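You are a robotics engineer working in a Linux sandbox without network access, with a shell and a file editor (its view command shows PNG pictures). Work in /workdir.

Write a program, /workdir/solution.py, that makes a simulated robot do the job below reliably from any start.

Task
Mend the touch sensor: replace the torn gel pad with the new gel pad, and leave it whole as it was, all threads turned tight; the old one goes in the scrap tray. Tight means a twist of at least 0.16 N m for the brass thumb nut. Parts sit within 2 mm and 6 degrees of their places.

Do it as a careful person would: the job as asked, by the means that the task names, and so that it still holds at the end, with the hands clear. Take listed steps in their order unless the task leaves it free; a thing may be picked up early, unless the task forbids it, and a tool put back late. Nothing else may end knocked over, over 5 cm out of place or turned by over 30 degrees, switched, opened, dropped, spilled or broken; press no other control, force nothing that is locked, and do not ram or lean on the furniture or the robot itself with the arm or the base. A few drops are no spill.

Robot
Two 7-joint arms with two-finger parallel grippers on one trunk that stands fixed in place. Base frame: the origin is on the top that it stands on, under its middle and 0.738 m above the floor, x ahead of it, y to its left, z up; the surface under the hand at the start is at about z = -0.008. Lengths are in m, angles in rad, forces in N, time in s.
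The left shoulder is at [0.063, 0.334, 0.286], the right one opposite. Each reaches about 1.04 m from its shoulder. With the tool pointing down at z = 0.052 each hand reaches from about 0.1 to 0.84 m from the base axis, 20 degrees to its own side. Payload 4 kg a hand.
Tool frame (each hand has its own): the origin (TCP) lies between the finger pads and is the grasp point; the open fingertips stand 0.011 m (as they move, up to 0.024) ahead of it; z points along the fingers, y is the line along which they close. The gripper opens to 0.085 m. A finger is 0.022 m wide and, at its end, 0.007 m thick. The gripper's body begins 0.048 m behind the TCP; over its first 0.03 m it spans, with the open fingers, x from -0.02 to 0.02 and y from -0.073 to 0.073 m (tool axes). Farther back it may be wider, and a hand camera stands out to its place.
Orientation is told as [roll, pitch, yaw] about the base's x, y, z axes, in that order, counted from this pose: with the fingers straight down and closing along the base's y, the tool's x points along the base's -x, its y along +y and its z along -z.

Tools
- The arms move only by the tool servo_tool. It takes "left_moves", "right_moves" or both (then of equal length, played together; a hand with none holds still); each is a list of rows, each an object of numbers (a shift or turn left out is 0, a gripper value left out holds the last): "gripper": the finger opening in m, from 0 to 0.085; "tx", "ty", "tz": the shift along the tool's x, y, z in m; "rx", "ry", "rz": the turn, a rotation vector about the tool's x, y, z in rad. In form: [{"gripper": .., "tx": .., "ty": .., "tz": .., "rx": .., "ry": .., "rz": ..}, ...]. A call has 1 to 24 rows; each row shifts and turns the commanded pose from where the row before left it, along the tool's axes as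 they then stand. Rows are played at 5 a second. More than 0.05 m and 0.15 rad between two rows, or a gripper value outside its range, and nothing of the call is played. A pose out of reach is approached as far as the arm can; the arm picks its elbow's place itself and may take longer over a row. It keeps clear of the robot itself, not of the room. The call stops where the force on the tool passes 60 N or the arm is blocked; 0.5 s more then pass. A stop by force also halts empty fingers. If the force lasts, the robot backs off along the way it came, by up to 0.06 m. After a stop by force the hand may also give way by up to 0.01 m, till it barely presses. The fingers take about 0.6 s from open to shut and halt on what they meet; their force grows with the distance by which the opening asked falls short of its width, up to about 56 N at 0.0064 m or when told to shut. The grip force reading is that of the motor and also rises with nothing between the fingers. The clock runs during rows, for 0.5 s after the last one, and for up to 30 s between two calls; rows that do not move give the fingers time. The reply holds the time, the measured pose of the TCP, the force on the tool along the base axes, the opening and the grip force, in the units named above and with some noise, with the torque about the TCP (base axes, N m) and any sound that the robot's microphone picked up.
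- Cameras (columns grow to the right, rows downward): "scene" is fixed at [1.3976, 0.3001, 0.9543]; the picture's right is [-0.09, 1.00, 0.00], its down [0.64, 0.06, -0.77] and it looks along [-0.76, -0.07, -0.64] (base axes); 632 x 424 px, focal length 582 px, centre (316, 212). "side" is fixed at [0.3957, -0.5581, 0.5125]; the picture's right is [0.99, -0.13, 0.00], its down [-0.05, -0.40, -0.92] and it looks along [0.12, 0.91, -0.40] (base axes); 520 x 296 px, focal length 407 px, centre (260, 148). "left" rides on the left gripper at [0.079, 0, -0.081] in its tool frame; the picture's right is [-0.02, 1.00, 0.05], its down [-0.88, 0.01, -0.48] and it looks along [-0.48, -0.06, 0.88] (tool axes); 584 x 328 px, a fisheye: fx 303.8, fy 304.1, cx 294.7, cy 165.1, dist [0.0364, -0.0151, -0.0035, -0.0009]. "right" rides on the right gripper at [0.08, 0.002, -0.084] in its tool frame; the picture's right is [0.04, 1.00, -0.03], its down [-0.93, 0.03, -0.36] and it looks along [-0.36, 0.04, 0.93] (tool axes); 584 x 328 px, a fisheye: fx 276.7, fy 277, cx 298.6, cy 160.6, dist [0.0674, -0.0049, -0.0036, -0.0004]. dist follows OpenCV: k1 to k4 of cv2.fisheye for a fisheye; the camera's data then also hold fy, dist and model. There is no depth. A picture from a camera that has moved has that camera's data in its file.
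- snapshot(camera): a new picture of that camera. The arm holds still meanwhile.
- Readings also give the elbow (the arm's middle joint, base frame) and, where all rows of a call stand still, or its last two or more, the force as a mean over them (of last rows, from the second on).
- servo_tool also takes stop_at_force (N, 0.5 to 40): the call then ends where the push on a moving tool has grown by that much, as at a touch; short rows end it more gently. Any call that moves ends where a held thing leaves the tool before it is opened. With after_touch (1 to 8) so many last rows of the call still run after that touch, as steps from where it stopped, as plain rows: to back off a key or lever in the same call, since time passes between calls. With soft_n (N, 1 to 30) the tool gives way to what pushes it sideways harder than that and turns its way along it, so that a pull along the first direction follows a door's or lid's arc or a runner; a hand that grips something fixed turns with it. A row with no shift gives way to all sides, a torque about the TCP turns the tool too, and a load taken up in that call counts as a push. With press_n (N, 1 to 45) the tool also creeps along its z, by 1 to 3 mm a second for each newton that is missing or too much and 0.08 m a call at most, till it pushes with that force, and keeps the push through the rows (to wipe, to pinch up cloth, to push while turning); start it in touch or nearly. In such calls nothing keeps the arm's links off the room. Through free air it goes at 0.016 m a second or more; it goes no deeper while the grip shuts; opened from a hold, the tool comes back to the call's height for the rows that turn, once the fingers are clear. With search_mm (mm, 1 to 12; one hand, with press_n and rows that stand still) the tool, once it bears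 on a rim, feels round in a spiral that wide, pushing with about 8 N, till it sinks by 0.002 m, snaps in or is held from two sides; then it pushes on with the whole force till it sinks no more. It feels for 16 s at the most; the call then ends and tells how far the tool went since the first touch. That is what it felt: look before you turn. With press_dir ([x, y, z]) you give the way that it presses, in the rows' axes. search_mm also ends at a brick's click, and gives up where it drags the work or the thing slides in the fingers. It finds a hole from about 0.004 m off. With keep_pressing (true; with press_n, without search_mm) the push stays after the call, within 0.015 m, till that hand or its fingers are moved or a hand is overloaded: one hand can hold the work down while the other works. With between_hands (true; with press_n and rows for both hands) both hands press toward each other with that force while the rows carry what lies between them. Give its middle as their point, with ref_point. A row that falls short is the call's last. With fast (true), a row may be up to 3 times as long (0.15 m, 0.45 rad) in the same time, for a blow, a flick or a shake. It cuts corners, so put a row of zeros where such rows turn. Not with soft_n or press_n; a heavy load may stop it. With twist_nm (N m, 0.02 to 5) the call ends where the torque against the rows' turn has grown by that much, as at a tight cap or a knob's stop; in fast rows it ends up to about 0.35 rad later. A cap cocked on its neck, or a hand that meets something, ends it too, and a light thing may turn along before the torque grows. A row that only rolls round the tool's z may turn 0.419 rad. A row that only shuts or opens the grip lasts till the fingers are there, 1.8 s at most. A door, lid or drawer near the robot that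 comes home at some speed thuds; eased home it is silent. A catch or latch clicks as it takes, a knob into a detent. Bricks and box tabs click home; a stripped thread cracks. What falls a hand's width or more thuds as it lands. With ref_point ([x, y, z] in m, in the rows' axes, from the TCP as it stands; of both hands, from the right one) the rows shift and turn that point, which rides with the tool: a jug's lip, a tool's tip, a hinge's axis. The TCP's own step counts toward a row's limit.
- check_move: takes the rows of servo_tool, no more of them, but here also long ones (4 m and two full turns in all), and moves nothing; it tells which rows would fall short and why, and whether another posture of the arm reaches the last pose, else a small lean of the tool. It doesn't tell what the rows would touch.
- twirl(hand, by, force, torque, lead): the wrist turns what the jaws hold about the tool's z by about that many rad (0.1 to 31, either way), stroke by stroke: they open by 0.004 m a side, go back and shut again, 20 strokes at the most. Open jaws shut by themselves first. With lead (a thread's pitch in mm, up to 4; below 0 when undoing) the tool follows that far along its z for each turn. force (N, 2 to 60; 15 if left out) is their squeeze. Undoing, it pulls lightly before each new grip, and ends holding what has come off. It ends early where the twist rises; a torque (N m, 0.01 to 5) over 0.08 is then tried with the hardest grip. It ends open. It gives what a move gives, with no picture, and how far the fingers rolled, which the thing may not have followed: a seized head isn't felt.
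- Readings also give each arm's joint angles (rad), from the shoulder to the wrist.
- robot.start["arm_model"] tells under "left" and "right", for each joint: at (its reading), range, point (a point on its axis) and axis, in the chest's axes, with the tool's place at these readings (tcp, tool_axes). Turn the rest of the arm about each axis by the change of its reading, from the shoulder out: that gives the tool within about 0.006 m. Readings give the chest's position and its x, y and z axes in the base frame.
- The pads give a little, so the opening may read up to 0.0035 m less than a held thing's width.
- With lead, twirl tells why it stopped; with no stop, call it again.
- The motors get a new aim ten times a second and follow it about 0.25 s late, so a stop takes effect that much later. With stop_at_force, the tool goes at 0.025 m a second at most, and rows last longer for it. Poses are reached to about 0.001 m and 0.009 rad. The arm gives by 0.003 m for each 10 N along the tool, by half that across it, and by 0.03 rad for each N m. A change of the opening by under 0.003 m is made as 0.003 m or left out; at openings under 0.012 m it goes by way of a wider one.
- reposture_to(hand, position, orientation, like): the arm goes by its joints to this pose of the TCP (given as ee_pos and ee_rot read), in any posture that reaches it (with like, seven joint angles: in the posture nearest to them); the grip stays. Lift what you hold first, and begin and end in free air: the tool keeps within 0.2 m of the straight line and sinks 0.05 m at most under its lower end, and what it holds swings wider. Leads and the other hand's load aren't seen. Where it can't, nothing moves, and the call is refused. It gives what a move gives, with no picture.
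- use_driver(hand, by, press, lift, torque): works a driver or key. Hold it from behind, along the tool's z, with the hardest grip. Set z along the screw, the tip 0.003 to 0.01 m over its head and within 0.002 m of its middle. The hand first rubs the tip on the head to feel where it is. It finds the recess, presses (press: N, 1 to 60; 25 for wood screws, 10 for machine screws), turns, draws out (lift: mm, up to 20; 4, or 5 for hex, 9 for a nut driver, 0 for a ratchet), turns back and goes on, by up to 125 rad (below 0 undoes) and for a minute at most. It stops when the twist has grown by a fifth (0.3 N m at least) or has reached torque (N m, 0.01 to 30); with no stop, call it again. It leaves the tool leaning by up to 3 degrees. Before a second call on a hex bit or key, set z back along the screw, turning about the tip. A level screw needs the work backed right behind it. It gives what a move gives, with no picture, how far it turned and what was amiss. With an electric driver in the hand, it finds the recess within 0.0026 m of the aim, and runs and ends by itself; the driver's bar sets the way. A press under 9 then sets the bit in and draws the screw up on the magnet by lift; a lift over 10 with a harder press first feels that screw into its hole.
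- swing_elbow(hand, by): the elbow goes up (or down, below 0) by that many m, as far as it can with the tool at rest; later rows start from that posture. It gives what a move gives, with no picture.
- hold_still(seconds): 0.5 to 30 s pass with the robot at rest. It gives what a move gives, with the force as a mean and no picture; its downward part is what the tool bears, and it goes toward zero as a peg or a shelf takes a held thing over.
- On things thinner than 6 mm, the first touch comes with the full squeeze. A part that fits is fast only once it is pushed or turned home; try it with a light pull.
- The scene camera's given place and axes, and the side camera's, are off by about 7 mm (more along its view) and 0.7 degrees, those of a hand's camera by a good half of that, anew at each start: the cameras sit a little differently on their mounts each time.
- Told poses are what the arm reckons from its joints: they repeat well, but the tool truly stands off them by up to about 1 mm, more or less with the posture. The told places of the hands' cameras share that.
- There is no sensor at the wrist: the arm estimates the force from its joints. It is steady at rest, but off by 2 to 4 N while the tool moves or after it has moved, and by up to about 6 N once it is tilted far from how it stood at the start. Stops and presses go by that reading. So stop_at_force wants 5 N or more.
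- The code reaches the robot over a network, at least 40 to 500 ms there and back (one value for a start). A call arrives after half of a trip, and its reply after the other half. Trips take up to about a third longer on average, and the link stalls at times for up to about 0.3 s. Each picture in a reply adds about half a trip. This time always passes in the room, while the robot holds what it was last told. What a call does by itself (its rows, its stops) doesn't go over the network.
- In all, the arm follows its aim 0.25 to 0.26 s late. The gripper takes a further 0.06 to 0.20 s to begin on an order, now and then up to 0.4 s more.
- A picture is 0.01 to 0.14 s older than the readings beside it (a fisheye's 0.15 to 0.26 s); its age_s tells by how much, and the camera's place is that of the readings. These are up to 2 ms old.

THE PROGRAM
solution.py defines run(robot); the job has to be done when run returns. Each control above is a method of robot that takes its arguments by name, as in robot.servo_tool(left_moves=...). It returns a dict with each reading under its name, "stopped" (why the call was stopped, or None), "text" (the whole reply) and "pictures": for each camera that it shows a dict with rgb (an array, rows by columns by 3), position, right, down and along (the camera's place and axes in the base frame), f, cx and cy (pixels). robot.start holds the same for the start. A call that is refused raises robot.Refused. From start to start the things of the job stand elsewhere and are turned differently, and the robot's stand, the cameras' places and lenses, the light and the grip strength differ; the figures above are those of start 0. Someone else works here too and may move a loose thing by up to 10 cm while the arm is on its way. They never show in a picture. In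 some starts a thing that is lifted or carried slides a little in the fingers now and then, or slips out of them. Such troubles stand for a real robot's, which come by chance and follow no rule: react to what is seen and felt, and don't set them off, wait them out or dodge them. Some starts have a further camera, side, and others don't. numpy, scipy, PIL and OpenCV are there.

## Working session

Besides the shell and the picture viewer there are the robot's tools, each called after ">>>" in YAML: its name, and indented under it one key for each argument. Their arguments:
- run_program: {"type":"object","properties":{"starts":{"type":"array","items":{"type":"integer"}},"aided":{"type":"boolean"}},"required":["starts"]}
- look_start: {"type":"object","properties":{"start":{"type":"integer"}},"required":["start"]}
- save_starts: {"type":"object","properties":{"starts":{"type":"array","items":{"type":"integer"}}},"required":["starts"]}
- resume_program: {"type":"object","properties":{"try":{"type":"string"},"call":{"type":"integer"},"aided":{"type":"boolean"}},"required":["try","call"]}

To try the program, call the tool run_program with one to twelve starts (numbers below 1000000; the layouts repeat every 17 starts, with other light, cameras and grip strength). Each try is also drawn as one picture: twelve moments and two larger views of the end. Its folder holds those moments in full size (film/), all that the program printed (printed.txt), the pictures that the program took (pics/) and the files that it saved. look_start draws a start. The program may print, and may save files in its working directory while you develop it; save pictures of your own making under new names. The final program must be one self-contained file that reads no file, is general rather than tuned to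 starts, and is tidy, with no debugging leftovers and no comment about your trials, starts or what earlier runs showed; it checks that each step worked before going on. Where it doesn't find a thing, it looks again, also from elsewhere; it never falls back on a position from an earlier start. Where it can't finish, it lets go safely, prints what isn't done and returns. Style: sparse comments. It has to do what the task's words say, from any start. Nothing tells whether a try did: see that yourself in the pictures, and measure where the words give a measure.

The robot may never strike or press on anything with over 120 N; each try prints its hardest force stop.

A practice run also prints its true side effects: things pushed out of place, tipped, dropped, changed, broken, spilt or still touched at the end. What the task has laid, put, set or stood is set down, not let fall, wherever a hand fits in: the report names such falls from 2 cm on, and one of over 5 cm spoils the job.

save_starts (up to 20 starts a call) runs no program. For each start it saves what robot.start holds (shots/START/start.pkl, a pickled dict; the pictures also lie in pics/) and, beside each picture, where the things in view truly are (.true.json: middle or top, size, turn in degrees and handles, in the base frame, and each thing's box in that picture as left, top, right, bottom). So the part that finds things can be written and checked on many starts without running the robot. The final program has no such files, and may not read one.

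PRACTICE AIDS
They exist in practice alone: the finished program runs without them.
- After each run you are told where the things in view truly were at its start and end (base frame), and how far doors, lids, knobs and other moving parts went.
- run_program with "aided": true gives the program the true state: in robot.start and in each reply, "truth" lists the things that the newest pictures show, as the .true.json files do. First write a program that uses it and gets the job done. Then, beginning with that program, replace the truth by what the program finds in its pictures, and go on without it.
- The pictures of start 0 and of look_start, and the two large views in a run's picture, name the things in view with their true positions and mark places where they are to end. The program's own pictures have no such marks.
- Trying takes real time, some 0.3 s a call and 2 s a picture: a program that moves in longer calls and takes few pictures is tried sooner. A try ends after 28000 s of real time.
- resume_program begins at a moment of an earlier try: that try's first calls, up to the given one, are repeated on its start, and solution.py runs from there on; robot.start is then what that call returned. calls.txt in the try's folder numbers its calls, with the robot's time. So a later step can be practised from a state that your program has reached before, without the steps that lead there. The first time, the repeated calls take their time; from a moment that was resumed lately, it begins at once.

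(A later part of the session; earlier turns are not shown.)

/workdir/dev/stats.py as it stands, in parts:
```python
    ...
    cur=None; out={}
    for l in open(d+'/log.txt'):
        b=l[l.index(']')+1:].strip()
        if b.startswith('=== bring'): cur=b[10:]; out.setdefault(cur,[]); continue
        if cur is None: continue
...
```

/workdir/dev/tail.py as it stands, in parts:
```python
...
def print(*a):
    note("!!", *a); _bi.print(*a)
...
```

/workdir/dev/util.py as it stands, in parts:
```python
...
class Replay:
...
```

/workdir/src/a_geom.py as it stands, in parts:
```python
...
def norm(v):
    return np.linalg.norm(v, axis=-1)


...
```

```bash
cd /workdir/dev; cat > moved.py <<'EOF'
# when did things move in truth, other than by being carried; and any contact reports
from util import *
for d in sorted(glob.glob(f'/workdir/runs/{sys.argv[1]}*'),key=lambda s:int(s.split('start')[1])):
    run=os.path.basename(d); r=Replay(run); last={}
    steps=[(int(l[1:l.index(' ',2) if l[1]!=' ' else 4]),l.split('bring')[1].strip()) for l in open(d+'/log.txt') if '=== bring' in l]
    for n,(name,k,x) in enumerate(r.calls):
        for l in x['text'].split('\n'):
            if 'leant' in l or 'blocked' in l or 'passed' in l: print(run,n,name,l[:150])
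        for t in x.get('truth') or []:
            if 'centre' not in t or 'nut' in t['name']: continue
            c=np.array(t['centre']); p=last.get(t['name'])
            if p and (norm(c-p[1])>0.0035):
                act=[s for i,(m,s) in enumerate(steps) if m<=n and (i+1==len(steps) or steps[i+1][0]>p[0])]
                if not any(t['name'] in a for a in act) or (c[2]<0.04 and p[1][2]<0.04): print(run,t['name'],p[0],'->',n,p[1],c,p[2],t['yaw'],act[-2:])
            last[t['name']]=(n,c,t['yaw'])
EOF
python3 moved.py 012_; python3 moved.py 010_ | grep -v "new gel"; grep -n twirl ../runs/012_start10/log.txt | sed -n 5,12p | cut -c1-170
```

```text
012_start0 clamp plate 156 -> 157 [ 0.302 -0.003  0.021] [ 0.302 -0.004 -0.004] -50.0 -50.0 ['clamp plate put_aside']
012_start0 light ring 174 -> 175 [0.663 0.193 0.021] [ 0.663  0.191 -0.003] 41.0 40.0 ['light ring put_aside']
012_start0 new gel pad 212 -> 213 [0.598 0.29  0.004] [0.598 0.289 0.034] -59.0 -59.0 ['new gel pad put_on_seat']
012_start0 light ring 232 -> 233 [ 0.663  0.192 -0.003] [0.662 0.192 0.027] 40.0 40.0 ['light ring put_on_seat']
012_start0 clamp plate 252 -> 253 [ 0.303 -0.003 -0.004] [ 0.303 -0.003  0.027] -50.0 -50.0 ['clamp plate put_on_seat']
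012_start1 clamp plate 150 -> 151 [0.644 0.225 0.022] [ 0.644  0.224 -0.001] 48.0 48.0 ['clamp plate put_aside']
012_start1 light ring 168 -> 169 [0.555 0.465 0.023] [ 0.556  0.465 -0.001] 47.0 48.0 ['light ring put_aside']
012_start1 clamp plate 184 -> 185 [ 0.643  0.225 -0.001] [ 0.645  0.222 -0.001] 48.0 50.0 ['torn gel pad put_in_tray']
012_start1 torn gel pad 185 -> 186 [0.675 0.209 0.032] [ 0.906 -0.08  -0.723] -35.0 33.0 ['torn gel pad put_in_tray']
012_start2 clamp plate 151 -> 152 [ 0.446 -0.157  0.026] [ 0.446 -0.157  0.002] 130.0 130.0 ['clamp plate put_aside']
012_start2 light ring 169 -> 170 [0.207 0.13  0.027] [0.207 0.13  0.003] 130.0 130.0 ['light ring put_aside']
012_start2 light ring 225 -> 226 [0.207 0.13  0.002] [0.207 0.13  0.032] 130.0 130.0 ['light ring put_on_seat']
012_start2 clamp plate 245 -> 246 [ 0.447 -0.156  0.002] [ 0.447 -0.157  0.033] 130.0 130.0 ['clamp plate put_on_seat']
012_start3 clamp plate 150 -> 151 [ 0.395 -0.016  0.02 ] [ 0.395 -0.016 -0.004] -4.0 -4.0 ['clamp plate put_aside']
012_start3 light ring 169 -> 170 [ 0.259 -0.001  0.02 ] [ 0.26  -0.002 -0.003] -49.0 -48.0 ['light ring put_aside']
012_start3 new gel pad 208 -> 209 [0.745 0.341 0.003] [0.745 0.341 0.033] 65.0 66.0 ['new gel pad put_on_seat']
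012_start3 light ring 228 -> 229 [ 0.259 -0.002 -0.004] [ 0.259 -0.002  0.027] -49.0 -49.0 ['light ring put_on_seat']
012_start3 clamp plate 249 -> 250 [ 0.395 -0.016 -0.004] [ 0.395 -0.016  0.026] -4.0 -4.0 ['clamp plate put_on_seat']
012_start4 clamp plate 152 -> 153 [0.561 0.484 0.02 ] [ 0.561  0.484 -0.004] 47.0 47.0 ['clamp plate put_aside']
012_start4 light ring 171 -> 172 [0.651 0.319 0.017] [ 0.652  0.319 -0.004] 1.0 1.0 ['light ring put_aside']
012_start4 new gel pad 211 -> 212 [0.601 0.404 0.004] [0.601 0.405 0.034] 54.0 54.0 ['new gel pad put_on_seat']
012_start4 light ring 231 -> 232 [ 0.652  0.319 -0.004] [0.652 0.319 0.027] 1.0 1.0 ['light ring put_on_seat']
012_start4 clamp plate 253 -> 254 [ 0.561  0.484 -0.004] [0.561 0.484 0.027] 46.0 46.0 ['clamp plate put_on_seat']
012_start4 dust hood 325 -> 326 [0.35  0.035 0.024] [0.283 0.041 0.024] -44.0 -43.0 ['dust hood put_on_seat']
012_start5 clamp plate 152 -> 153 [0.536 0.209 0.023] [ 0.537  0.209 -0.002] 47.0 47.0 ['clamp plate put_aside']
012_start5 light ring 169 -> 170 [0.431 0.435 0.024] [ 0.431  0.435 -0.001] 47.0 47.0 ['light ring put_aside']
012_start5 new gel pad 208 -> 209 [0.55  0.465 0.007] [0.55  0.465 0.037] 111.0 111.0 ['new gel pad put_on_seat']
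012_start5 light ring 231 -> 232 [ 0.431  0.435 -0.001] [0.432 0.435 0.029] 47.0 47.0 ['light ring put_on_seat']
012_start5 clamp plate 250 -> 251 [ 0.537  0.209 -0.001] [0.537 0.208 0.029] 47.0 47.0 ['clamp plate put_on_seat']
012_start6 clamp plate 150 -> 151 [0.451 0.312 0.023] [ 0.451  0.311 -0.001] 41.0 42.0 ['clamp plate put_aside']
012_start6 light ring 167 -> 168 [0.36  0.207 0.023] [ 0.361  0.207 -0.001] 42.0 42.0 ['light ring put_aside']
012_start6 new gel pad 205 -> 206 [0.672 0.23  0.006] [0.672 0.231 0.036] -132.0 -132.0 ['new gel pad put_on_seat']
012_start6 light ring 224 -> 225 [ 0.361  0.208 -0.001] [0.361 0.208 0.029] 41.0 41.0 ['light ring put_on_seat']
012_start6 clamp plate 243 -> 244 [ 0.451  0.312 -0.001] [0.451 0.312 0.029] 42.0 42.0 ['clamp plate put_on_seat']
012_start7 clamp plate 152 -> 153 [0.564 0.477 0.026] [0.565 0.477 0.002] 52.0 52.0 ['clamp plate put_aside']
012_start7 light ring 171 -> 172 [ 0.294 -0.046  0.027] [ 0.294 -0.047  0.002] -39.0 -39.0 ['light ring put_aside']
012_start7 light ring 235 -> 236 [ 0.294 -0.047  0.002] [ 0.294 -0.047  0.032] -39.0 -39.0 ['light ring put_on_seat']
012_start7 clamp plate 256 -> 257 [0.564 0.478 0.002] [0.564 0.478 0.032] 52.0 52.0 ['clamp plate put_on_seat']
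012_start8 clamp plate 151 -> 152 [0.622 0.542 0.025] [ 0.623  0.542 -0.001] -39.0 -39.0 ['clamp plate put_aside']
012_start8 light ring 169 -> 170 [0.487 0.527 0.024] [0.488 0.527 0.   ] 51.0 51.0 ['light ring put_aside']
012_start8 new gel pad 207 -> 208 [0.727 0.504 0.007] [0.727 0.504 0.037] -15.0 -15.0 ['new gel pad put_on_seat']
012_start8 light ring 227 -> 228 [0.488 0.527 0.   ] [0.488 0.528 0.029] 51.0 51.0 ['light ring put_on_seat']
012_start8 clamp plate 247 -> 248 [ 0.622  0.542 -0.001] [0.622 0.542 0.029] -39.0 -39.0 ['clamp plate put_on_seat']
012_start9 dust hood 166 -> 167 [0.472 0.285 0.023] [0.468 0.336 0.023] -4.0 10.0 ['clamp plate put_aside']
012_start9 leaflet 206 -> 207 [0.432 0.485 0.126] [0.422 0.502 0.126] 30.0 35.0 ['clamp plate put_aside']
012_start10 clamp plate 161 -> 162 [0.591 0.235 0.025] [0.591 0.235 0.   ] 52.0 52.0 ['clamp plate put_aside']
012_start10 light ring 181 -> 182 [0.365 0.085 0.024] [0.365 0.085 0.   ] -38.0 -38.0 ['light ring put_aside']
012_start10 new gel pad 220 -> 221 [0.528 0.596 0.008] [0.527 0.595 0.038] 78.0 78.0 ['new gel pad put_on_seat']
012_start10 light ring 242 -> 243 [0.366 0.085 0.   ] [0.366 0.085 0.03 ] -38.0 -38.0 ['light ring put_on_seat']
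012_start10 clamp plate 264 -> 265 [0.592 0.234 0.   ] [0.592 0.234 0.03 ] 53.0 53.0 ['clamp plate put_on_seat']
012_start11 clamp plate 146 -> 147 [ 0.381 -0.328  0.027] [ 0.382 -0.329  0.002] -46.0 -47.0 ['clamp plate put_aside']
012_start11 light ring 164 -> 165 [ 0.472 -0.629  0.027] [ 0.472 -0.629  0.003] -46.0 -47.0 ['light ring put_aside']
012_start11 light ring 224 -> 225 [ 0.472 -0.629  0.003] [ 0.473 -0.629  0.034] -47.0 -47.0 ['light ring put_on_seat']
012_start11 clamp plate 244 -> 245 [ 0.381 -0.329  0.002] [ 0.382 -0.329  0.033] -47.0 -47.0 ['clamp plate put_on_seat']
010_start1 clamp plate 158 -> 159 [0.643 0.211 0.022] [ 0.644  0.21  -0.001] 48.0 48.0 ['clamp plate put_aside']
010_start1 light ring 178 -> 179 [ 0.178 -0.075  0.023] [ 0.179 -0.075 -0.001] -87.0 -87.0 ['light ring put_aside']
010_start2 dust hood 139 -> 140 [0.312 0.009 0.032] [0.238 0.058 0.032] 130.0 130.0 ['clamp plate put_aside']
010_start2 clamp plate 151 -> 152 [ 0.447 -0.14   0.026] [ 0.447 -0.141  0.002] 130.0 130.0 ['clamp plate put_aside']
010_start2 light ring 170 -> 171 [ 0.237 -0.306  0.026] [ 0.236 -0.307  0.002] 130.0 130.0 ['light ring put_aside']
010_start3 clamp plate 152 -> 153 [ 0.199 -0.03   0.021] [ 0.199 -0.032 -0.004] -49.0 -49.0 ['clamp plate put_aside']
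010_start3 light ring 172 -> 173 [0.513 0.073 0.019] [ 0.514  0.073 -0.003] 41.0 41.0 ['light ring put_aside']
010_start3 torn gel pad 212 -> 213 [0.679 0.404 0.025] [0.68  0.404 0.004] -4.0 -4.0 ['torn gel pad put_in_tray']
010_start3 torn gel pad 224 -> 225 [0.679 0.404 0.003] [0.679 0.404 0.035] -4.0 -4.0 ['torn gel pad put_in_tray']
010_start3 torn gel pad 248 -> 249 [0.68  0.404 0.029] [0.68  0.404 0.004] -4.0 -4.0 ['torn gel pad put_in_tray']
010_start3 torn gel pad 259 -> 260 [0.68  0.404 0.003] [0.68  0.404 0.033] -4.0 -4.0 ['torn gel pad put_in_tray']
010_start3 torn gel pad 283 -> 284 [0.68  0.404 0.028] [0.68  0.404 0.004] -4.0 -4.0 ['torn gel pad put_in_tray']
010_start3 torn gel pad 294 -> 295 [0.68  0.405 0.003] [0.68  0.405 0.034] -4.0 -4.0 ['torn gel pad put_in_tray']
010_start3 torn gel pad 318 -> 319 [0.68  0.404 0.028] [0.679 0.404 0.004] -4.0 -4.0 ['torn gel pad put_in_tray']
010_start3 torn gel pad 329 -> 330 [0.68  0.404 0.003] [0.68  0.404 0.034] -4.0 -4.0 ['torn gel pad put_in_tray']
010_start3 torn gel pad 353 -> 354 [0.68  0.405 0.029] [0.68  0.405 0.004] -4.0 -4.0 ['torn gel pad put_in_tray']
010_start3 torn gel pad 364 -> 365 [0.68  0.405 0.003] [0.679 0.405 0.034] -4.0 -4.0 ['torn gel pad put_in_tray']
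010_start3 torn gel pad 388 -> 389 [0.68  0.404 0.028] [0.681 0.403 0.004] -4.0 -4.0 ['torn gel pad put_in_tray']
010_start3 torn gel pad 399 -> 400 [0.68  0.405 0.003] [0.68  0.404 0.034] -4.0 -4.0 ['torn gel pad put_in_tray']
010_start3 torn gel pad 423 -> 424 [0.679 0.405 0.028] [0.68  0.405 0.004] -4.0 -4.0 ['torn gel pad put_in_tray']
010_start3 torn gel pad 434 -> 435 [0.679 0.405 0.003] [0.679 0.405 0.033] -4.0 -4.0 ['torn gel pad put_in_tray']
010_start3 torn gel pad 458 -> 459 [0.679 0.404 0.028] [0.68  0.404 0.004] -4.0 -4.0 ['torn gel pad put_in_tray']
010_start3 torn gel pad 469 -> 470 [0.679 0.404 0.003] [0.679 0.404 0.034] -4.0 -4.0 ['torn gel pad put_in_tray']
010_start3 torn gel pad 493 -> 494 [0.679 0.404 0.028] [0.68  0.404 0.004] -4.0 -4.0 ['torn gel pad put_in_tray']
010_start9 light ring 197 -> 198 [0.336 0.015 0.02 ] [ 0.336  0.015 -0.005] -49.0 -49.0 ['light ring put_aside']
010_start11 clamp plate 146 -> 147 [ 0.471 -0.629  0.027] [ 0.471 -0.629  0.002] -47.0 -47.0 ['clamp plate put_aside']
010_start11 light ring 164 -> 165 [ 0.531 -0.569  0.027] [ 0.532 -0.568  0.003] -46.0 -46.0 ['light ring put_aside']
010_start15 dust hood 192 -> 193 [0.265 0.14  0.027] [0.291 0.147 0.027] 96.0 104.0 ['clamp plate put_aside']
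37:[121  513.6]    twirl {'by': -31.0, 'lead': -1.0, 'force': 30} [0.6026 0.4493 0.1079] 0.0350  : -16.23
38:[123  584.1]    twirl {'by': -31.0, 'lead': -1.0, 'force': 30} [0.6015 0.4488 0.1073] 0.0350  : -12.56
39:[125  647.6]    twirl {'by': -31.0, 'lead': -1.0, 'force': 30} [0.602  0.4492 0.1048] 0.0346  : -9.442
40:[127  715.0]    twirl {'by': -31.0, 'lead': -1.0, 'force': 60} [0.6029 0.4495 0.1051] 0.0346  : -9.442
41:[129  781.1]    twirl {'by': -31.0, 'lead': -1.0, 'force': 60} [0.601  0.4489 0.1051] 0.0346  : -9.442
42:[131  847.1]    twirl {'by': -31.0, 'lead': -1.0, 'force': 60} [0.6022 0.4495 0.1047] 0.0346  : -9.442
43:[133  914.5]    twirl {'by': -31.0, 'lead': -1.0, 'force': 60} [0.6022 0.4495 0.105 ] 0.0346  : -9.442
44:[135  978.7]    twirl {'by': -31.0, 'lead': -1.0, 'force': 60} [0.6031 0.4491 0.1105] 0.0236 it has come off its thread and is still held : -9.617
```

```bash
cd /workdir && wc -l src/*.py dev/*.py && cat src/a_geom.py src/b_view.py src/c_shapes.py
```

```text
   140 src/a_geom.py
    72 src/b_view.py
    92 src/c_shapes.py
    98 src/d_fit.py
   176 src/e_find.py
   189 src/f_arm.py
   313 src/g_bench.py
   286 src/h_job.py
     9 dev/build.py
     8 dev/calls.py
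    76 dev/e1.py
   273 dev/e2.py
    36 dev/e3.py
     7 dev/ed.py
    14 dev/lint.py
    40 dev/m1.py
    41 dev/m2.py
    32 dev/m3.py
    16 dev/m4.py
    20 dev/m5.py
     8 dev/mont.py
    15 dev/moved.py
    10 dev/only_survey.py
    19 dev/stats.py
    25 dev/t1.py
    13 dev/t2.py
    11 dev/t3.py
    11 dev/t4.py
     7 dev/t5.py
     8 dev/t6.py
    22 dev/t7.py
    42 dev/tail.py
    77 dev/util.py
    35 dev/x1.py
    31 dev/x2.py
    26 dev/x3.py
    49 dev/x4.py
    36 dev/x5.py
    20 dev/x6.py
    48 dev/xlib.py
  2451 total
"""Replace the gel pad of the touch sensor."""
import itertools

import cv2
import numpy as np
from scipy import ndimage
from scipy.spatial.transform import Rotation

MM = 0.001
UP = np.array([0.0, 0.0, 1.0])
FINGERS_DOWN = np.diag([-1.0, 1.0, -1.0, 1.0])


class Trouble(Exception):
    """A step went wrong, and may be tried again."""


class Lost(Exception):
    """The job cannot go on."""


# ---------------------------------------------------------------- geometry

def frame(position=(0, 0, 0), turn=(0, 0, 0)):
    T = np.eye(4)
    T[:3, :3] = Rotation.from_rotvec(turn).as_matrix()
    T[:3, 3] = position
    return T


def level(position, yaw=0.0):
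    return frame(position, (0, 0, yaw))


def tool(position, yaw, lean=0.0):
    """Fingers down, leaning about the line along which they close."""
    return level(position, yaw) @ frame(turn=(0, lean, 0)) @ FINGERS_DOWN


def between(A, B, share):
    T = A @ frame(turn=turn_of(inv(A) @ B) * share)
    T[:3, 3] += (B - A)[:3, 3] * share
    return T


def raised(T, dz):
    return frame((0, 0, dz)) @ T


def at_height(T, z):
    return raised(T, z - T[2, 3])


def inv(T):
    return np.linalg.inv(T)


def apply(T, points):
    return np.asarray(points) @ T[:3, :3].T + T[:3, 3]


def turn_of(T):
    return Rotation.from_matrix(T[:3, :3]).as_rotvec()


def yaw_of(T):
    """Heading, read off the y axis so that it holds for a pitched tool too."""
    return np.arctan2(-T[0, 1], T[1, 1])


def tilt_of(T):
    return np.arccos(np.clip(T[2, 2], -1, 1))


def lean_of(T):
    return np.arctan2(T[2, 0], -T[2, 2])


def wrap(angle, period=2 * np.pi):
    return (angle + period / 2) % period - period / 2


def norm(v):
    return np.linalg.norm(v, axis=-1)


def apart(A, B):
    return norm(A[:2, 3] - B[:2, 3])


def box(half_x, half_y, z0, z1, x=0.0, y=0.0):
    return np.array([[x - half_x, y - half_y, z0], [x + half_x, y + half_y, z1]])


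def corners(b):
    return np.array(list(itertools.product(*b.T)))


def lattice(b, step):
    axes = [np.linspace(lo, hi, int((hi - lo) / step) + 2) for lo, hi in b.T]
    return np.stack(np.meshgrid(*axes), -1).reshape(-1, 3)


def square_grid(centre, radius, cell):
    count = int(radius / cell)
    axis = np.arange(-count, count + 1) * cell
    return centre + np.stack(np.meshgrid(axis, axis, [0]), -1)[:, :, 0]


def grown(solids, margin):
    return [(T, b + np.outer([-1, 1], np.ones(3) * margin)) for T, b in solids]


def crossing(starts, ends, solid):
    """The fractions of their way at which lines enter and leave a (pose, box) solid."""
    back, b = inv(solid[0]), solid[1]
    start = apply(back, starts)
    way = apply(back, ends) - start
    way[np.abs(way) < 1e-9] = 1e-9
    t0, t1 = (b[0] - start) / way, (b[1] - start) / way
    return np.maximum(np.minimum(t0, t1).max(-1), 0), np.minimum(np.maximum(t0, t1).min(-1), 1)


def behind(points, eye, solids):
    hidden, length = np.zeros(points.shape[:-1], bool), norm(points - eye)
    for solid in solids:
        enter, leave = crossing(eye, points, solid)
        hidden |= (leave - enter) * length > 0.3 * MM
    return hidden


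def tops(points, solids):
    """The height of the highest solid over or under each point."""
    top, flat = np.full(points.shape[:-1], -1.0), points * [1, 1, 0]
    for solid in solids:
        enter, leave = crossing(flat + UP, flat - UP, solid)
        top = np.where(leave > enter, np.maximum(top, 1 - 2 * enter), top)
    return top


# ---------------------------------------------------------------- cameras

def tip_reach(gap):
    """How far the fingertips stand ahead of the TCP at this opening."""
    return 0.0112 + 0.05715 * (np.sqrt(1 - (gap / 0.1143 - 0.096) ** 2) - 0.7627)


def hand_boxes(gap):
    tip, half = tip_reach(gap), gap / 2
    boxes = [box(0.022, 0.066 + gap / 10, -0.08, -0.04)]
    for side in (-1, 1):
        boxes += [box(0.012, 0.005, tip - 0.012, tip, y=side * (half + 0.0045)),
                  box(0.013, 0.009, tip - 0.036, tip - 0.012, y=side * (half + 0.0085)),
                  box(0.02, 0.021, -0.04, tip - 0.036, y=side * (half + 0.019))]
    return boxes


class View:
    """A picture with its camera. A hand camera shares its arm's mount correction."""

    def __init__(self, picture, arm=None):
        self.rgb = np.asarray(picture["rgb"], np.float32)
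        self.told = frame(picture["position"])
        axes = np.column_stack([picture[k] for k in ("right", "down", "along")])
        self.told[:3, :3] = Rotation.from_matrix(axes).as_matrix()
        self.focal = np.array([picture["f"], picture.get("fy", picture["f"])])
        self.centre = np.array([picture["cx"], picture["cy"]])
        self.dist = picture["dist"] if picture.get("model") == "fisheye" else None
        self.fix = arm.fix if arm else np.eye(4)
        self.hand = [(arm.pose, b) for b in hand_boxes(arm.gap)] if arm else []

    @property
    def pose(self):
        return self.told @ self.fix

    @property
    def eye(self):
        return self.pose[:3, 3]

    def bend(self, angle):
        return angle * np.polyval([*self.dist[::-1], 1], angle ** 2)

    def project(self, points):
        p = apply(inv(self.pose), points)
        if self.dist is None:
            gain = 1 / np.maximum(p[..., 2], 1e-3)
        else:
            r = np.hypot(p[..., 0], p[..., 1]) + 1e-12
            gain = self.bend(np.minimum(np.arctan2(r, p[..., 2]), 1.4)) / r
        return p[..., :2] * gain[..., None] * self.focal + self.centre

    def on_plane(self, pixel, z):
        xy = (np.asarray(pixel, float) - self.centre) / self.focal
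        if self.dist is not None:
            angles = np.linspace(0, 1.4, 600)
            r = norm(xy)[..., None] + 1e-12
            xy = xy / r * np.tan(np.interp(r, self.bend(angles), angles))
        ray = np.concatenate([xy, np.ones_like(xy[..., :1])], -1) @ self.pose[:3, :3].T
        return self.eye + ray * (z - self.eye[2]) / np.minimum(ray[..., 2:], -1e-3)

    def covers(self, pixels, margin=2):
        size = np.array(self.rgb.shape[1::-1])
        return ((pixels >= margin) & (pixels <= size - 1 - margin)).all(-1)

    def sees(self, points, solids=()):
        return self.covers(self.project(points)) & ~behind(points, self.eye, [*solids, *self.hand])


def sample(image, pixels):
    return ndimage.map_coordinates(image, [pixels[..., 1], pixels[..., 0]], order=1, mode="nearest")


# ---------------------------------------------------------------- part models

def rectangle(half_x, half_y, z, corner=1.0, side=1, hole=False):
    """Edge samples in mm: place, outward normal, and +1 or -1 for an upper or lower rim."""
    rows = []
    for axis, sign in itertools.product((0, 1), (-1, 1)):
        across, along = (half_x, half_y)[axis], (half_y, half_x)[axis] - corner - 1
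        for t in np.linspace(-along, along, int(along / 1.8) + 2):
            place, normal = [t, t, z], [0, 0, 0]
            place[axis], normal[axis] = sign * across, -sign if hole else sign
            rows.append([*place, *normal, side])
    return rows


def circle(radius, z, x=0.0, y=0.0, side=1, hole=False):
    out = -1 if hole else 1
    angles = np.linspace(0, 2 * np.pi, 32 if radius > 6 else 12, endpoint=False)
    return [[x + radius * c, y + radius * s, z, out * c, out * s, 0, side]
            for c, s in zip(np.cos(angles), np.sin(angles))]


def mirrored(*places):
    return [[sx * x, sy * y, z] for x, y, z in places for sx in (-1, 1) for sy in (-1, 1)]


def windowed(colour, thickness, half_x, half_y, seat):
    return dict(
        colour=colour, size=(100, 52, thickness), width=52, tips=1.3, seat=seat, proud=6.5,
        edges=rectangle(50.2, 26.2, thickness + 0.2, 4) + rectangle(half_x, half_y, thickness, hole=True)
        + circle(3.3, thickness, 40, hole=True) + circle(3.3, thickness, -40, hole=True),
        face=mirrored((44, 16, thickness), (30, 18, thickness), (30, 6, thickness), (18, 22, thickness)),
        boxes=[box(25 - half_x / 2, 26, 0, thickness, x=s * (25 + half_x / 2)) for s in (-1, 1)]
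        + [box(half_x, 13 - half_y / 2, 0, thickness, y=s * (13 + half_y / 2)) for s in (-1, 1)])


# In mm at scale 1, from the middle of each part's foot. width: between the fingers;
# tips: height of the fingertips in the grip; seat: height of the foot in the whole sensor;
# rest: how far over its seat it stops until pressed or turned home; proud: any higher, and it has caught.
STUD_X, STUD_TOP = 40, 81
DRAWINGS = {
    "base": dict(
        colour="pale", size=(160, 110, 57),
        edges=sum((circle(4.15, 10.9, x, y) for x, y, _ in mirrored((71.2, 46.2, 0))), rectangle(80.2, 55.4, 7.9)),
        face=mirrored((72, 25, 8), (72, 8, 8), (50, 47, 8), (20, 47, 8)),
        boxes=[box(80, 55, 0, 8), box(59.4, 35.4, 8, 47), box(56, 32, 47, 57),
               box(3, 3, 57, STUD_TOP, STUD_X), box(3, 3, 57, STUD_TOP, -STUD_X)]),
    "hood": dict(
        colour="orange", size=(118.8, 70.8, 68), width=16, tips=50.5, seat=48, rest=9, proud=7,
        edges=rectangle(59.2, 35, 48) + rectangle(59.6, 35.4, 0.3, side=-1),
        face=mirrored((48, 24, 48), (48, 8, 48), (30, 26, 48)),
        boxes=[box(59.2, 35, 0, 48), box(25, 8, 48, 68)]),
    "nut": dict(
        colour="brass", size=(22, 22, 15), width=22, tips=2, seat=74, rest=4.5, proud=1.7,
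        edges=circle(10.9, 15.3) + 2 * circle(3.1, 15.2, hole=True),
        face=mirrored((7, 2.5, 15), (2.5, 7, 15)),
        boxes=[box(9.5, 5.5, 0, 15), box(5.5, 9.5, 0, 15)]),
    "plate": windowed("pale", 8, 18.5, 13.5, 66),
    "ring": windowed("green", 9, 22.3, 17.3, 57),
    "pad": dict(
        colour="pale", size=(44, 34, 24), width=34, tips=4.8, seat=53.5, proud=1.5,
        edges=rectangle(22.15, 17.25, 12) + rectangle(22.1, 17.1, 0, side=-1),
        face=mirrored((12, 8, 24), (7, 8, 24), (2, 8, 24)),
        boxes=[box(22, 17, 0, 12), box(17.5, 12.5, 12, 24)]),
}


class Part:
    def __init__(self, name, kind, scale=1.0, pose=None):
        self.name, self.kind, self.pose = name, kind, pose
        self.colour = DRAWINGS[kind]["colour"]
        self.seat, self.strayed, self.tight = None, False, False
        self.resize(scale)

    def resize(self, scale):
        drawing, unit = DRAWINGS[self.kind], scale * MM
        edges = np.array(drawing["edges"], float)
        self.scale = scale
        self.points, self.normals, self.sides = edges[:, :3] * unit, edges[:, 3:6], edges[:, 6]
        self.tangents = np.cross(UP, self.normals)
        for key in ("size", "face", "boxes", "width", "tips", "rest", "proud"):
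            setattr(self, key, np.array(drawing.get(key, 0)) * unit)

    @property
    def seated(self):
        off = inv(self.seat) @ self.pose
        askew = 0 if self.kind == "nut" else abs(wrap(yaw_of(off), np.pi))
        return max(norm(off[:2, 3]), abs(off[2, 3])) < 1.5 * MM and max(askew, tilt_of(off)) < 0.06

    def solids(self, pose=None):
        return [(self.pose if pose is None else pose, b) for b in self.boxes]
```

```bash
cd /workdir && cat src/d_fit.py src/e_find.py
```

```text
# ---------------------------------------------------------------- fitting the models to pictures

def colours_at(view, pixels):
    return np.stack([sample(view.rgb[..., c], pixels) for c in range(3)], -1)


def rim_seen(eye, part, pose):
    """The edge samples that the part itself does not hide."""
    points = apply(pose, part.points)
    to_eye = (eye - points) @ pose[:3, :3]
    wall, cap = (to_eye * part.normals).sum(1) > 0, to_eye[:, 2] * part.sides > 0
    return np.flatnonzero((wall | cap) & ~behind(points, eye, part.solids(pose)))


def outline(view, part, pose, others=()):
    """The edge samples that the view shows: their indices, pixels and normals."""
    index, R = rim_seen(view.eye, part, pose), pose[:3, :3]
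    index = index[view.sees(apply(pose, part.points[index]), others)]
    points = apply(pose, part.points[index])
    pixels = view.project(points)
    along = view.project(points + part.tangents[index] @ R.T * 0.2 * MM) - pixels
    normals = np.column_stack([-along[:, 1], along[:, 0]]) / (norm(along)[:, None] + 1e-9)
    return index, pixels, normals


def match_edges(view, part, pose, reach, others=()):
    """For each visible sample, the colour step across it that lies within reach (in pixels)."""
    index, pixels, normals = outline(view, part, pose, others)
    steps = np.arange(-reach - 1.5, reach + 1.51, 0.5)
    along = normals[:, ::-1] * [1, -1]
    line = pixels[:, None] + steps[:, None] * normals[:, None]
    profile = np.mean([colours_at(view, line + k * along[:, None]) for k in (-1, 0, 1)], 0)
    slope = norm(profile[:, 2:] - profile[:, :-2])
    before, here, after = slope[:, :-2], slope[:, 1:-1], slope[:, 2:]
    steps = steps[2:-2]
    peaks = np.where((here >= before) & (here > after) & (here > 5), here / (here + 25), 0)
    best = (np.arange(len(index)), (peaks * np.exp(-(steps / reach) ** 2)).argmax(1))
    curve = np.minimum(before[best] - 2 * here[best] + after[best], -1e-6)
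    offset = steps[best[1]] + np.clip(0.25 * (before[best] - after[best]) / curve, -0.5, 0.5)
    return index, pixels + offset[:, None] * normals, normals, peaks[best]


FLAT, FREE = (0, 1, 5), (0, 1, 2, 3, 4, 5)
SCALE, MOUNT = (6,), (7, 8, 9, 10, 11, 12)


def fit(sights, pose, free=FLAT, reaches=(5, 3, 2, 2)):
    """Refine a pose on sights of (view, part, the part's place in that pose, other solids).

    SCALE and MOUNT among the free values also adjust the parts' size and the camera's mount.
    """
    free = list(free)
    spread = np.array([0.01] * 3 + [0.15] * 3 + [0.05] + [0.005] * 3 + [0.01] * 3)[free]
    fix, parts = sights[0][0].fix, {sight[1] for sight in sights}

    def placed(T, part, place):
        return T @ frame(np.array(place) * part.scale * MM)

    for reach in reaches:
        matches = [match_edges(v, p, placed(pose, p, place), reach, o) for v, p, place, o in sights]
        strength = np.concatenate([m[3] for m in matches])
        if np.count_nonzero(strength) < 8:
            break
        old_fix = fix.copy()

        def errors(x):
            fix[:] = old_fix @ frame(x[7:10], x[10:13])
            T = pose @ frame(x[:3], x[3:6]) @ np.diag([1 + x[6]] * 3 + [1])
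            return np.concatenate([
                ((v.project(apply(placed(T, p, place), p.points[index])) - found) * normals).sum(1)
                for (v, p, place, _), (index, found, normals, _) in zip(sights, matches)])

        x = np.zeros(13)
        error = errors(x)
        J = np.column_stack([(errors(1e-5 * np.eye(13)[k]) - error) / 1e-5 for k in free])
        for soft in (0.6, 0.4, 0.25, 0.25):
            weight = strength / (1 + ((error + J @ x[free]) / (soft * reach)) ** 2)
            x[free] = -np.linalg.solve((J.T * weight) @ J + np.diag(spread ** -2), (J.T * weight) @ error)
        errors(x)
        pose = pose @ frame(x[:3], x[3:6])
        if x[6]:
            for part in parts:
                part.resize(part.scale * (1 + x[6]))
    return pose


def fit_part(views, part, pose, others=(), **options):
    return fit([(view, part, (0, 0, 0), others) for view in views], pose, **options)


def agreement(view, part, pose, others=()):
    """The share of the part's outline that lies on edges of the picture."""
    index, found, _, strength = match_edges(view, part, pose, 2, others)
    off = norm(found - view.project(apply(pose, part.points[index])))
    good = np.clip(strength / 0.35, 0, 1) * np.clip(2 - off / 0.8, 0, 1)
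    return good.sum() / max(len(index), 0.2 * len(part.points))


# ---------------------------------------------------------------- finding things

def coloured(rgb, colour):
    hsv = cv2.cvtColor(np.float32(rgb).reshape(-1, 1, 3) / 255, cv2.COLOR_RGB2HSV)
    hue, saturation, value = np.moveaxis(hsv.reshape(np.shape(rgb)), -1, 0)
    if colour == "pale":
        return (saturation < 0.33) & (value > 0.28)
    low, high, least = {"orange": (10, 37, 0.55), "yellow": (34, 70, 0.55),
                        "green": (105, 178, 0.25), "brass": (25, 66, 0.3)}[colour]
    match = (hue > low) & (hue < high) & (saturation > least) & (value > 0.15)
    return match | (value > 0.93) if colour == "brass" else match


def blobs(view, colour):
    mask = coloured(cv2.GaussianBlur(view.rgb, (0, 0), 0.8), colour).astype(np.uint8)
    mask = cv2.morphologyEx(mask, cv2.MORPH_OPEN, np.ones((3, 3)))
    contours, _ = cv2.findContours(mask, cv2.RETR_EXTERNAL, cv2.CHAIN_APPROX_NONE)
    return sorted((c for c in contours if cv2.contourArea(c) > 100), key=cv2.contourArea, reverse=True)


def hood_places(views):
    """Rough places of orange things of the hood's size, the likeliest first."""
    found = []
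    for view in views:
        for blob in blobs(view, "orange"):
            place = view.on_plane(blob[:, 0].mean(0), 0.075)
            area = cv2.contourArea(blob) * (norm(place - view.eye) / view.focal[0]) ** 2
            if 0.003 < area < 0.018 and norm(place) < 1.0:
                around = place + lattice(box(0.015, 0.015, -0.01, 0.01), 0.01)
                votes = sum((coloured(colours_at(v, v.project(around)), "orange") & v.sees(around)).mean()
                            for v in views)
                found.append((votes * min(area, 0.007) ** 2, place))
    places = []
    for _, place in sorted(found, key=lambda item: -item[0]):
        if all(norm(place - other) > 0.07 for other in places):
            places.append(place)
    return places


def footprint(view, colour, foot, top, smallest, largest):
    """Pose and size of an upright coloured box that is wholly in view, or None."""
    for blob in blobs(view, colour):
        if not view.covers(blob[:, 0]).all():
            continue
        low, high = (cv2.convexHull(np.float32(view.on_plane(blob[:, 0], z)[:, :2] / MM)) for z in (foot, top))
        area, common = cv2.intersectConvexConvex(low, high)
        if area <= 0:
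            continue
        centre, sides, degrees = cv2.minAreaRect(common)
        size = np.sort(sides)[::-1] * MM
        if (size > smallest).all() and (size < largest).all() and area > 0.85 * np.prod(sides):
            yaw = np.radians(degrees + (90 if sides[0] < sides[1] else 0))
            return level((centre[0] * MM, centre[1] * MM, foot), yaw), size
    return None


def edge_field(view, grid, others):
    """Edge directions, as doubled angles, of the picture laid flat on the grid."""
    pixels = np.float32(view.project(grid))
    image = cv2.GaussianBlur(cv2.remap(view.rgb, pixels, None, cv2.INTER_LINEAR), (0, 0), 0.8)
    gradient = cv2.Sobel(image, -1, 1, 0) / 8 + 1j * cv2.Sobel(image, -1, 0, 1) / 8
    field = (gradient ** 2).sum(-1) / ((np.abs(gradient) ** 2).sum(-1) + 80)
    coarse = view.sees(grid[::3, ::3], others)
    seen = np.kron(coarse, np.ones((3, 3)))[:len(grid), :len(grid)] * view.covers(pixels, 4)
    return np.float32(field.real * seen), np.float32(field.imag * seen)


def search(view, part, guesses, radius, others=(), keep=12):
    """Slide each guessed pose sideways to where its outline meets the most edges."""
    centre = np.mean([apply(T, part.size * UP / 2) for T in guesses], 0)
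    cell = max(1.1 * norm(centre - view.eye) / view.focal[0], part.size[0] / 55)
    shifts = int(radius / cell)
    grid = square_grid(centre, radius + 1.2 * norm(part.size), cell)
    real, imaginary = edge_field(view, grid, others)
    span, found = 2 * shifts + 1, []
    for guess in guesses:
        points, R = apply(guess, part.points), guess[:3, :3]
        index = rim_seen(view.eye, part, guess)
        index = index[::max(1, len(index) // 36)]
        if len(index) < 12:
            continue
        flat, ahead = (view.eye + (p - view.eye) * (centre[2] - view.eye[2]) / (p[:, 2:] - view.eye[2])
                       for p in (points[index], points[index] + part.tangents[index] @ R.T * MM))
        angles = 2 * np.arctan2(*(ahead - flat).T[1::-1]) + np.pi
        cells = np.clip(np.round((flat - grid[0, 0]) / cell).astype(int) - shifts, 0, len(grid) - span)
        score = np.zeros((span, span), np.float32)
        for (j, i, _), angle in zip(cells, np.float32(angles)):
            score += real[i:i + span, j:j + span] * np.cos(angle)
            score += imaginary[i:i + span, j:j + span] * np.sin(angle)
        for _ in range(max(2, keep // len(guesses))):
            _, peak, _, (j, i) = cv2.minMaxLoc(score)
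            found.append((peak / len(index), frame(((j - shifts) * cell, (i - shifts) * cell, 0)) @ guess))
            cv2.circle(score, (j, i), 8, -99, -1)
    poses = []
    for _, pose in sorted(found, key=lambda item: -item[0]):
        if sum(apart(pose, other) < 0.01 for other in poses) < keep / 4 and looks_like(view, part, pose, others):
            poses.append(pose)
            if len(poses) == keep:
                break
    return poses


def looks_like(view, part, pose, others=()):
    points = apply(pose, part.face)
    points = points[view.sees(points, others)]
    return len(points) > 2 and coloured(colours_at(view, view.project(points)), part.colour).mean() > 0.65


def shows_tear(view, pad, pose):
    points = apply(pose, lattice(box(10, 5, 24, 24), 1) * pad.scale * MM)
    grey = colours_at(view, view.project(points)).mean(-1)
    return np.percentile(grey, 6) < 0.65 * np.percentile(grey, 70)


def tray_solids(pose, size):
    x, y = size / 2
    walls = [b for s in (-1, 1) for b in (box(0.003, y, 0, 0.025, x=s * (x - 0.003)),
                                          box(x, 0.003, 0, 0.025, y=s * (y - 0.003)))]
    return [(pose, b) for b in (box(x, y, -0.004, -0.001), *walls)]


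def tray_shown(view, pose, size, others):
    points = apply(pose, lattice(box(*size / 2 - 0.01, 0, 0), 0.008))
    points = points[view.sees(points, others + grown(view.hand, 0.004))]
    note("   tray shown", len(points), coloured(colours_at(view, view.project(points)), "yellow").mean())
    return len(points) > 10 and coloured(colours_at(view, view.project(points)), "yellow").mean() > 0.85


def plain(view):
    """Pixels without an edge or a strong colour."""
    smooth = cv2.GaussianBlur(view.rgb, (0, 0), 1.5)
    light = np.log(smooth.mean(-1) + 30)
    slope = np.hypot(cv2.Sobel(light, -1, 1, 0), cv2.Sobel(light, -1, 0, 1)) / 8
    return (slope < 0.03) & (np.ptp(smooth, axis=-1) < 0.3 * smooth.max(-1) + 12)


class Table:
    """Where the bare table top is, as far as it is seen around the sensor."""

    CELL = 0.005

    def __init__(self, views, sensor, solids):
        self.grid = square_grid(sensor[:3, 3], 0.6, self.CELL)
        solids = grown(solids, 0.008)
        near = norm(self.grid - sensor[:3, 3]) < 0.15
        votes = np.zeros(self.grid.shape[:2])
        for view in views:
            pixels = view.project(self.grid)
            seen = view.sees(self.grid, solids + grown(view.hand, 0.004))
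            grey = sample(cv2.GaussianBlur(view.rgb.mean(-1), (0, 0), 1.5), pixels)
            usual = np.median(grey[seen & near])
            even = seen & (sample(cv2.erode(np.float32(plain(view)), np.ones((3, 3))), pixels) > 0.5)
            patches, _ = ndimage.label(even & (grey < 2.2 * usual + 20))
            seeds = np.bincount(patches[near & (grey < 1.3 * usual)], minlength=1)
            bare = np.isin(patches, 1 + np.flatnonzero(seeds[1:] > 20))
            votes += bare * 2.0 - seen
        covered = np.all([behind(self.grid, v.eye, grown(solids, 0.012)) for v in views], 0)
        pieces, _ = ndimage.label(ndimage.binary_opening((votes > 0) | covered, iterations=2))
        self.mask = pieces == pieces[len(pieces) // 2, len(pieces) // 2]
        specks, _ = ndimage.label(~self.mask)
        self.mask |= np.bincount(specks.ravel())[specks] < 25
        self.inside = ndimage.distance_transform_edt(self.mask) * self.CELL
        self.outside = ndimage.distance_transform_edt(~self.mask) * self.CELL

    def read(self, layer, points):
        return sample(layer, (points - self.grid[0, 0]) / self.CELL)

    def hazard(self, points):
        """How high something may stand there: what is not bare table could rise like the leaflet."""
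        depth = self.read(self.outside, points) - 0.004
        return np.where(depth > 0, np.minimum(1.6 * depth, TALLEST), -1)


TALLEST = 0.29
```

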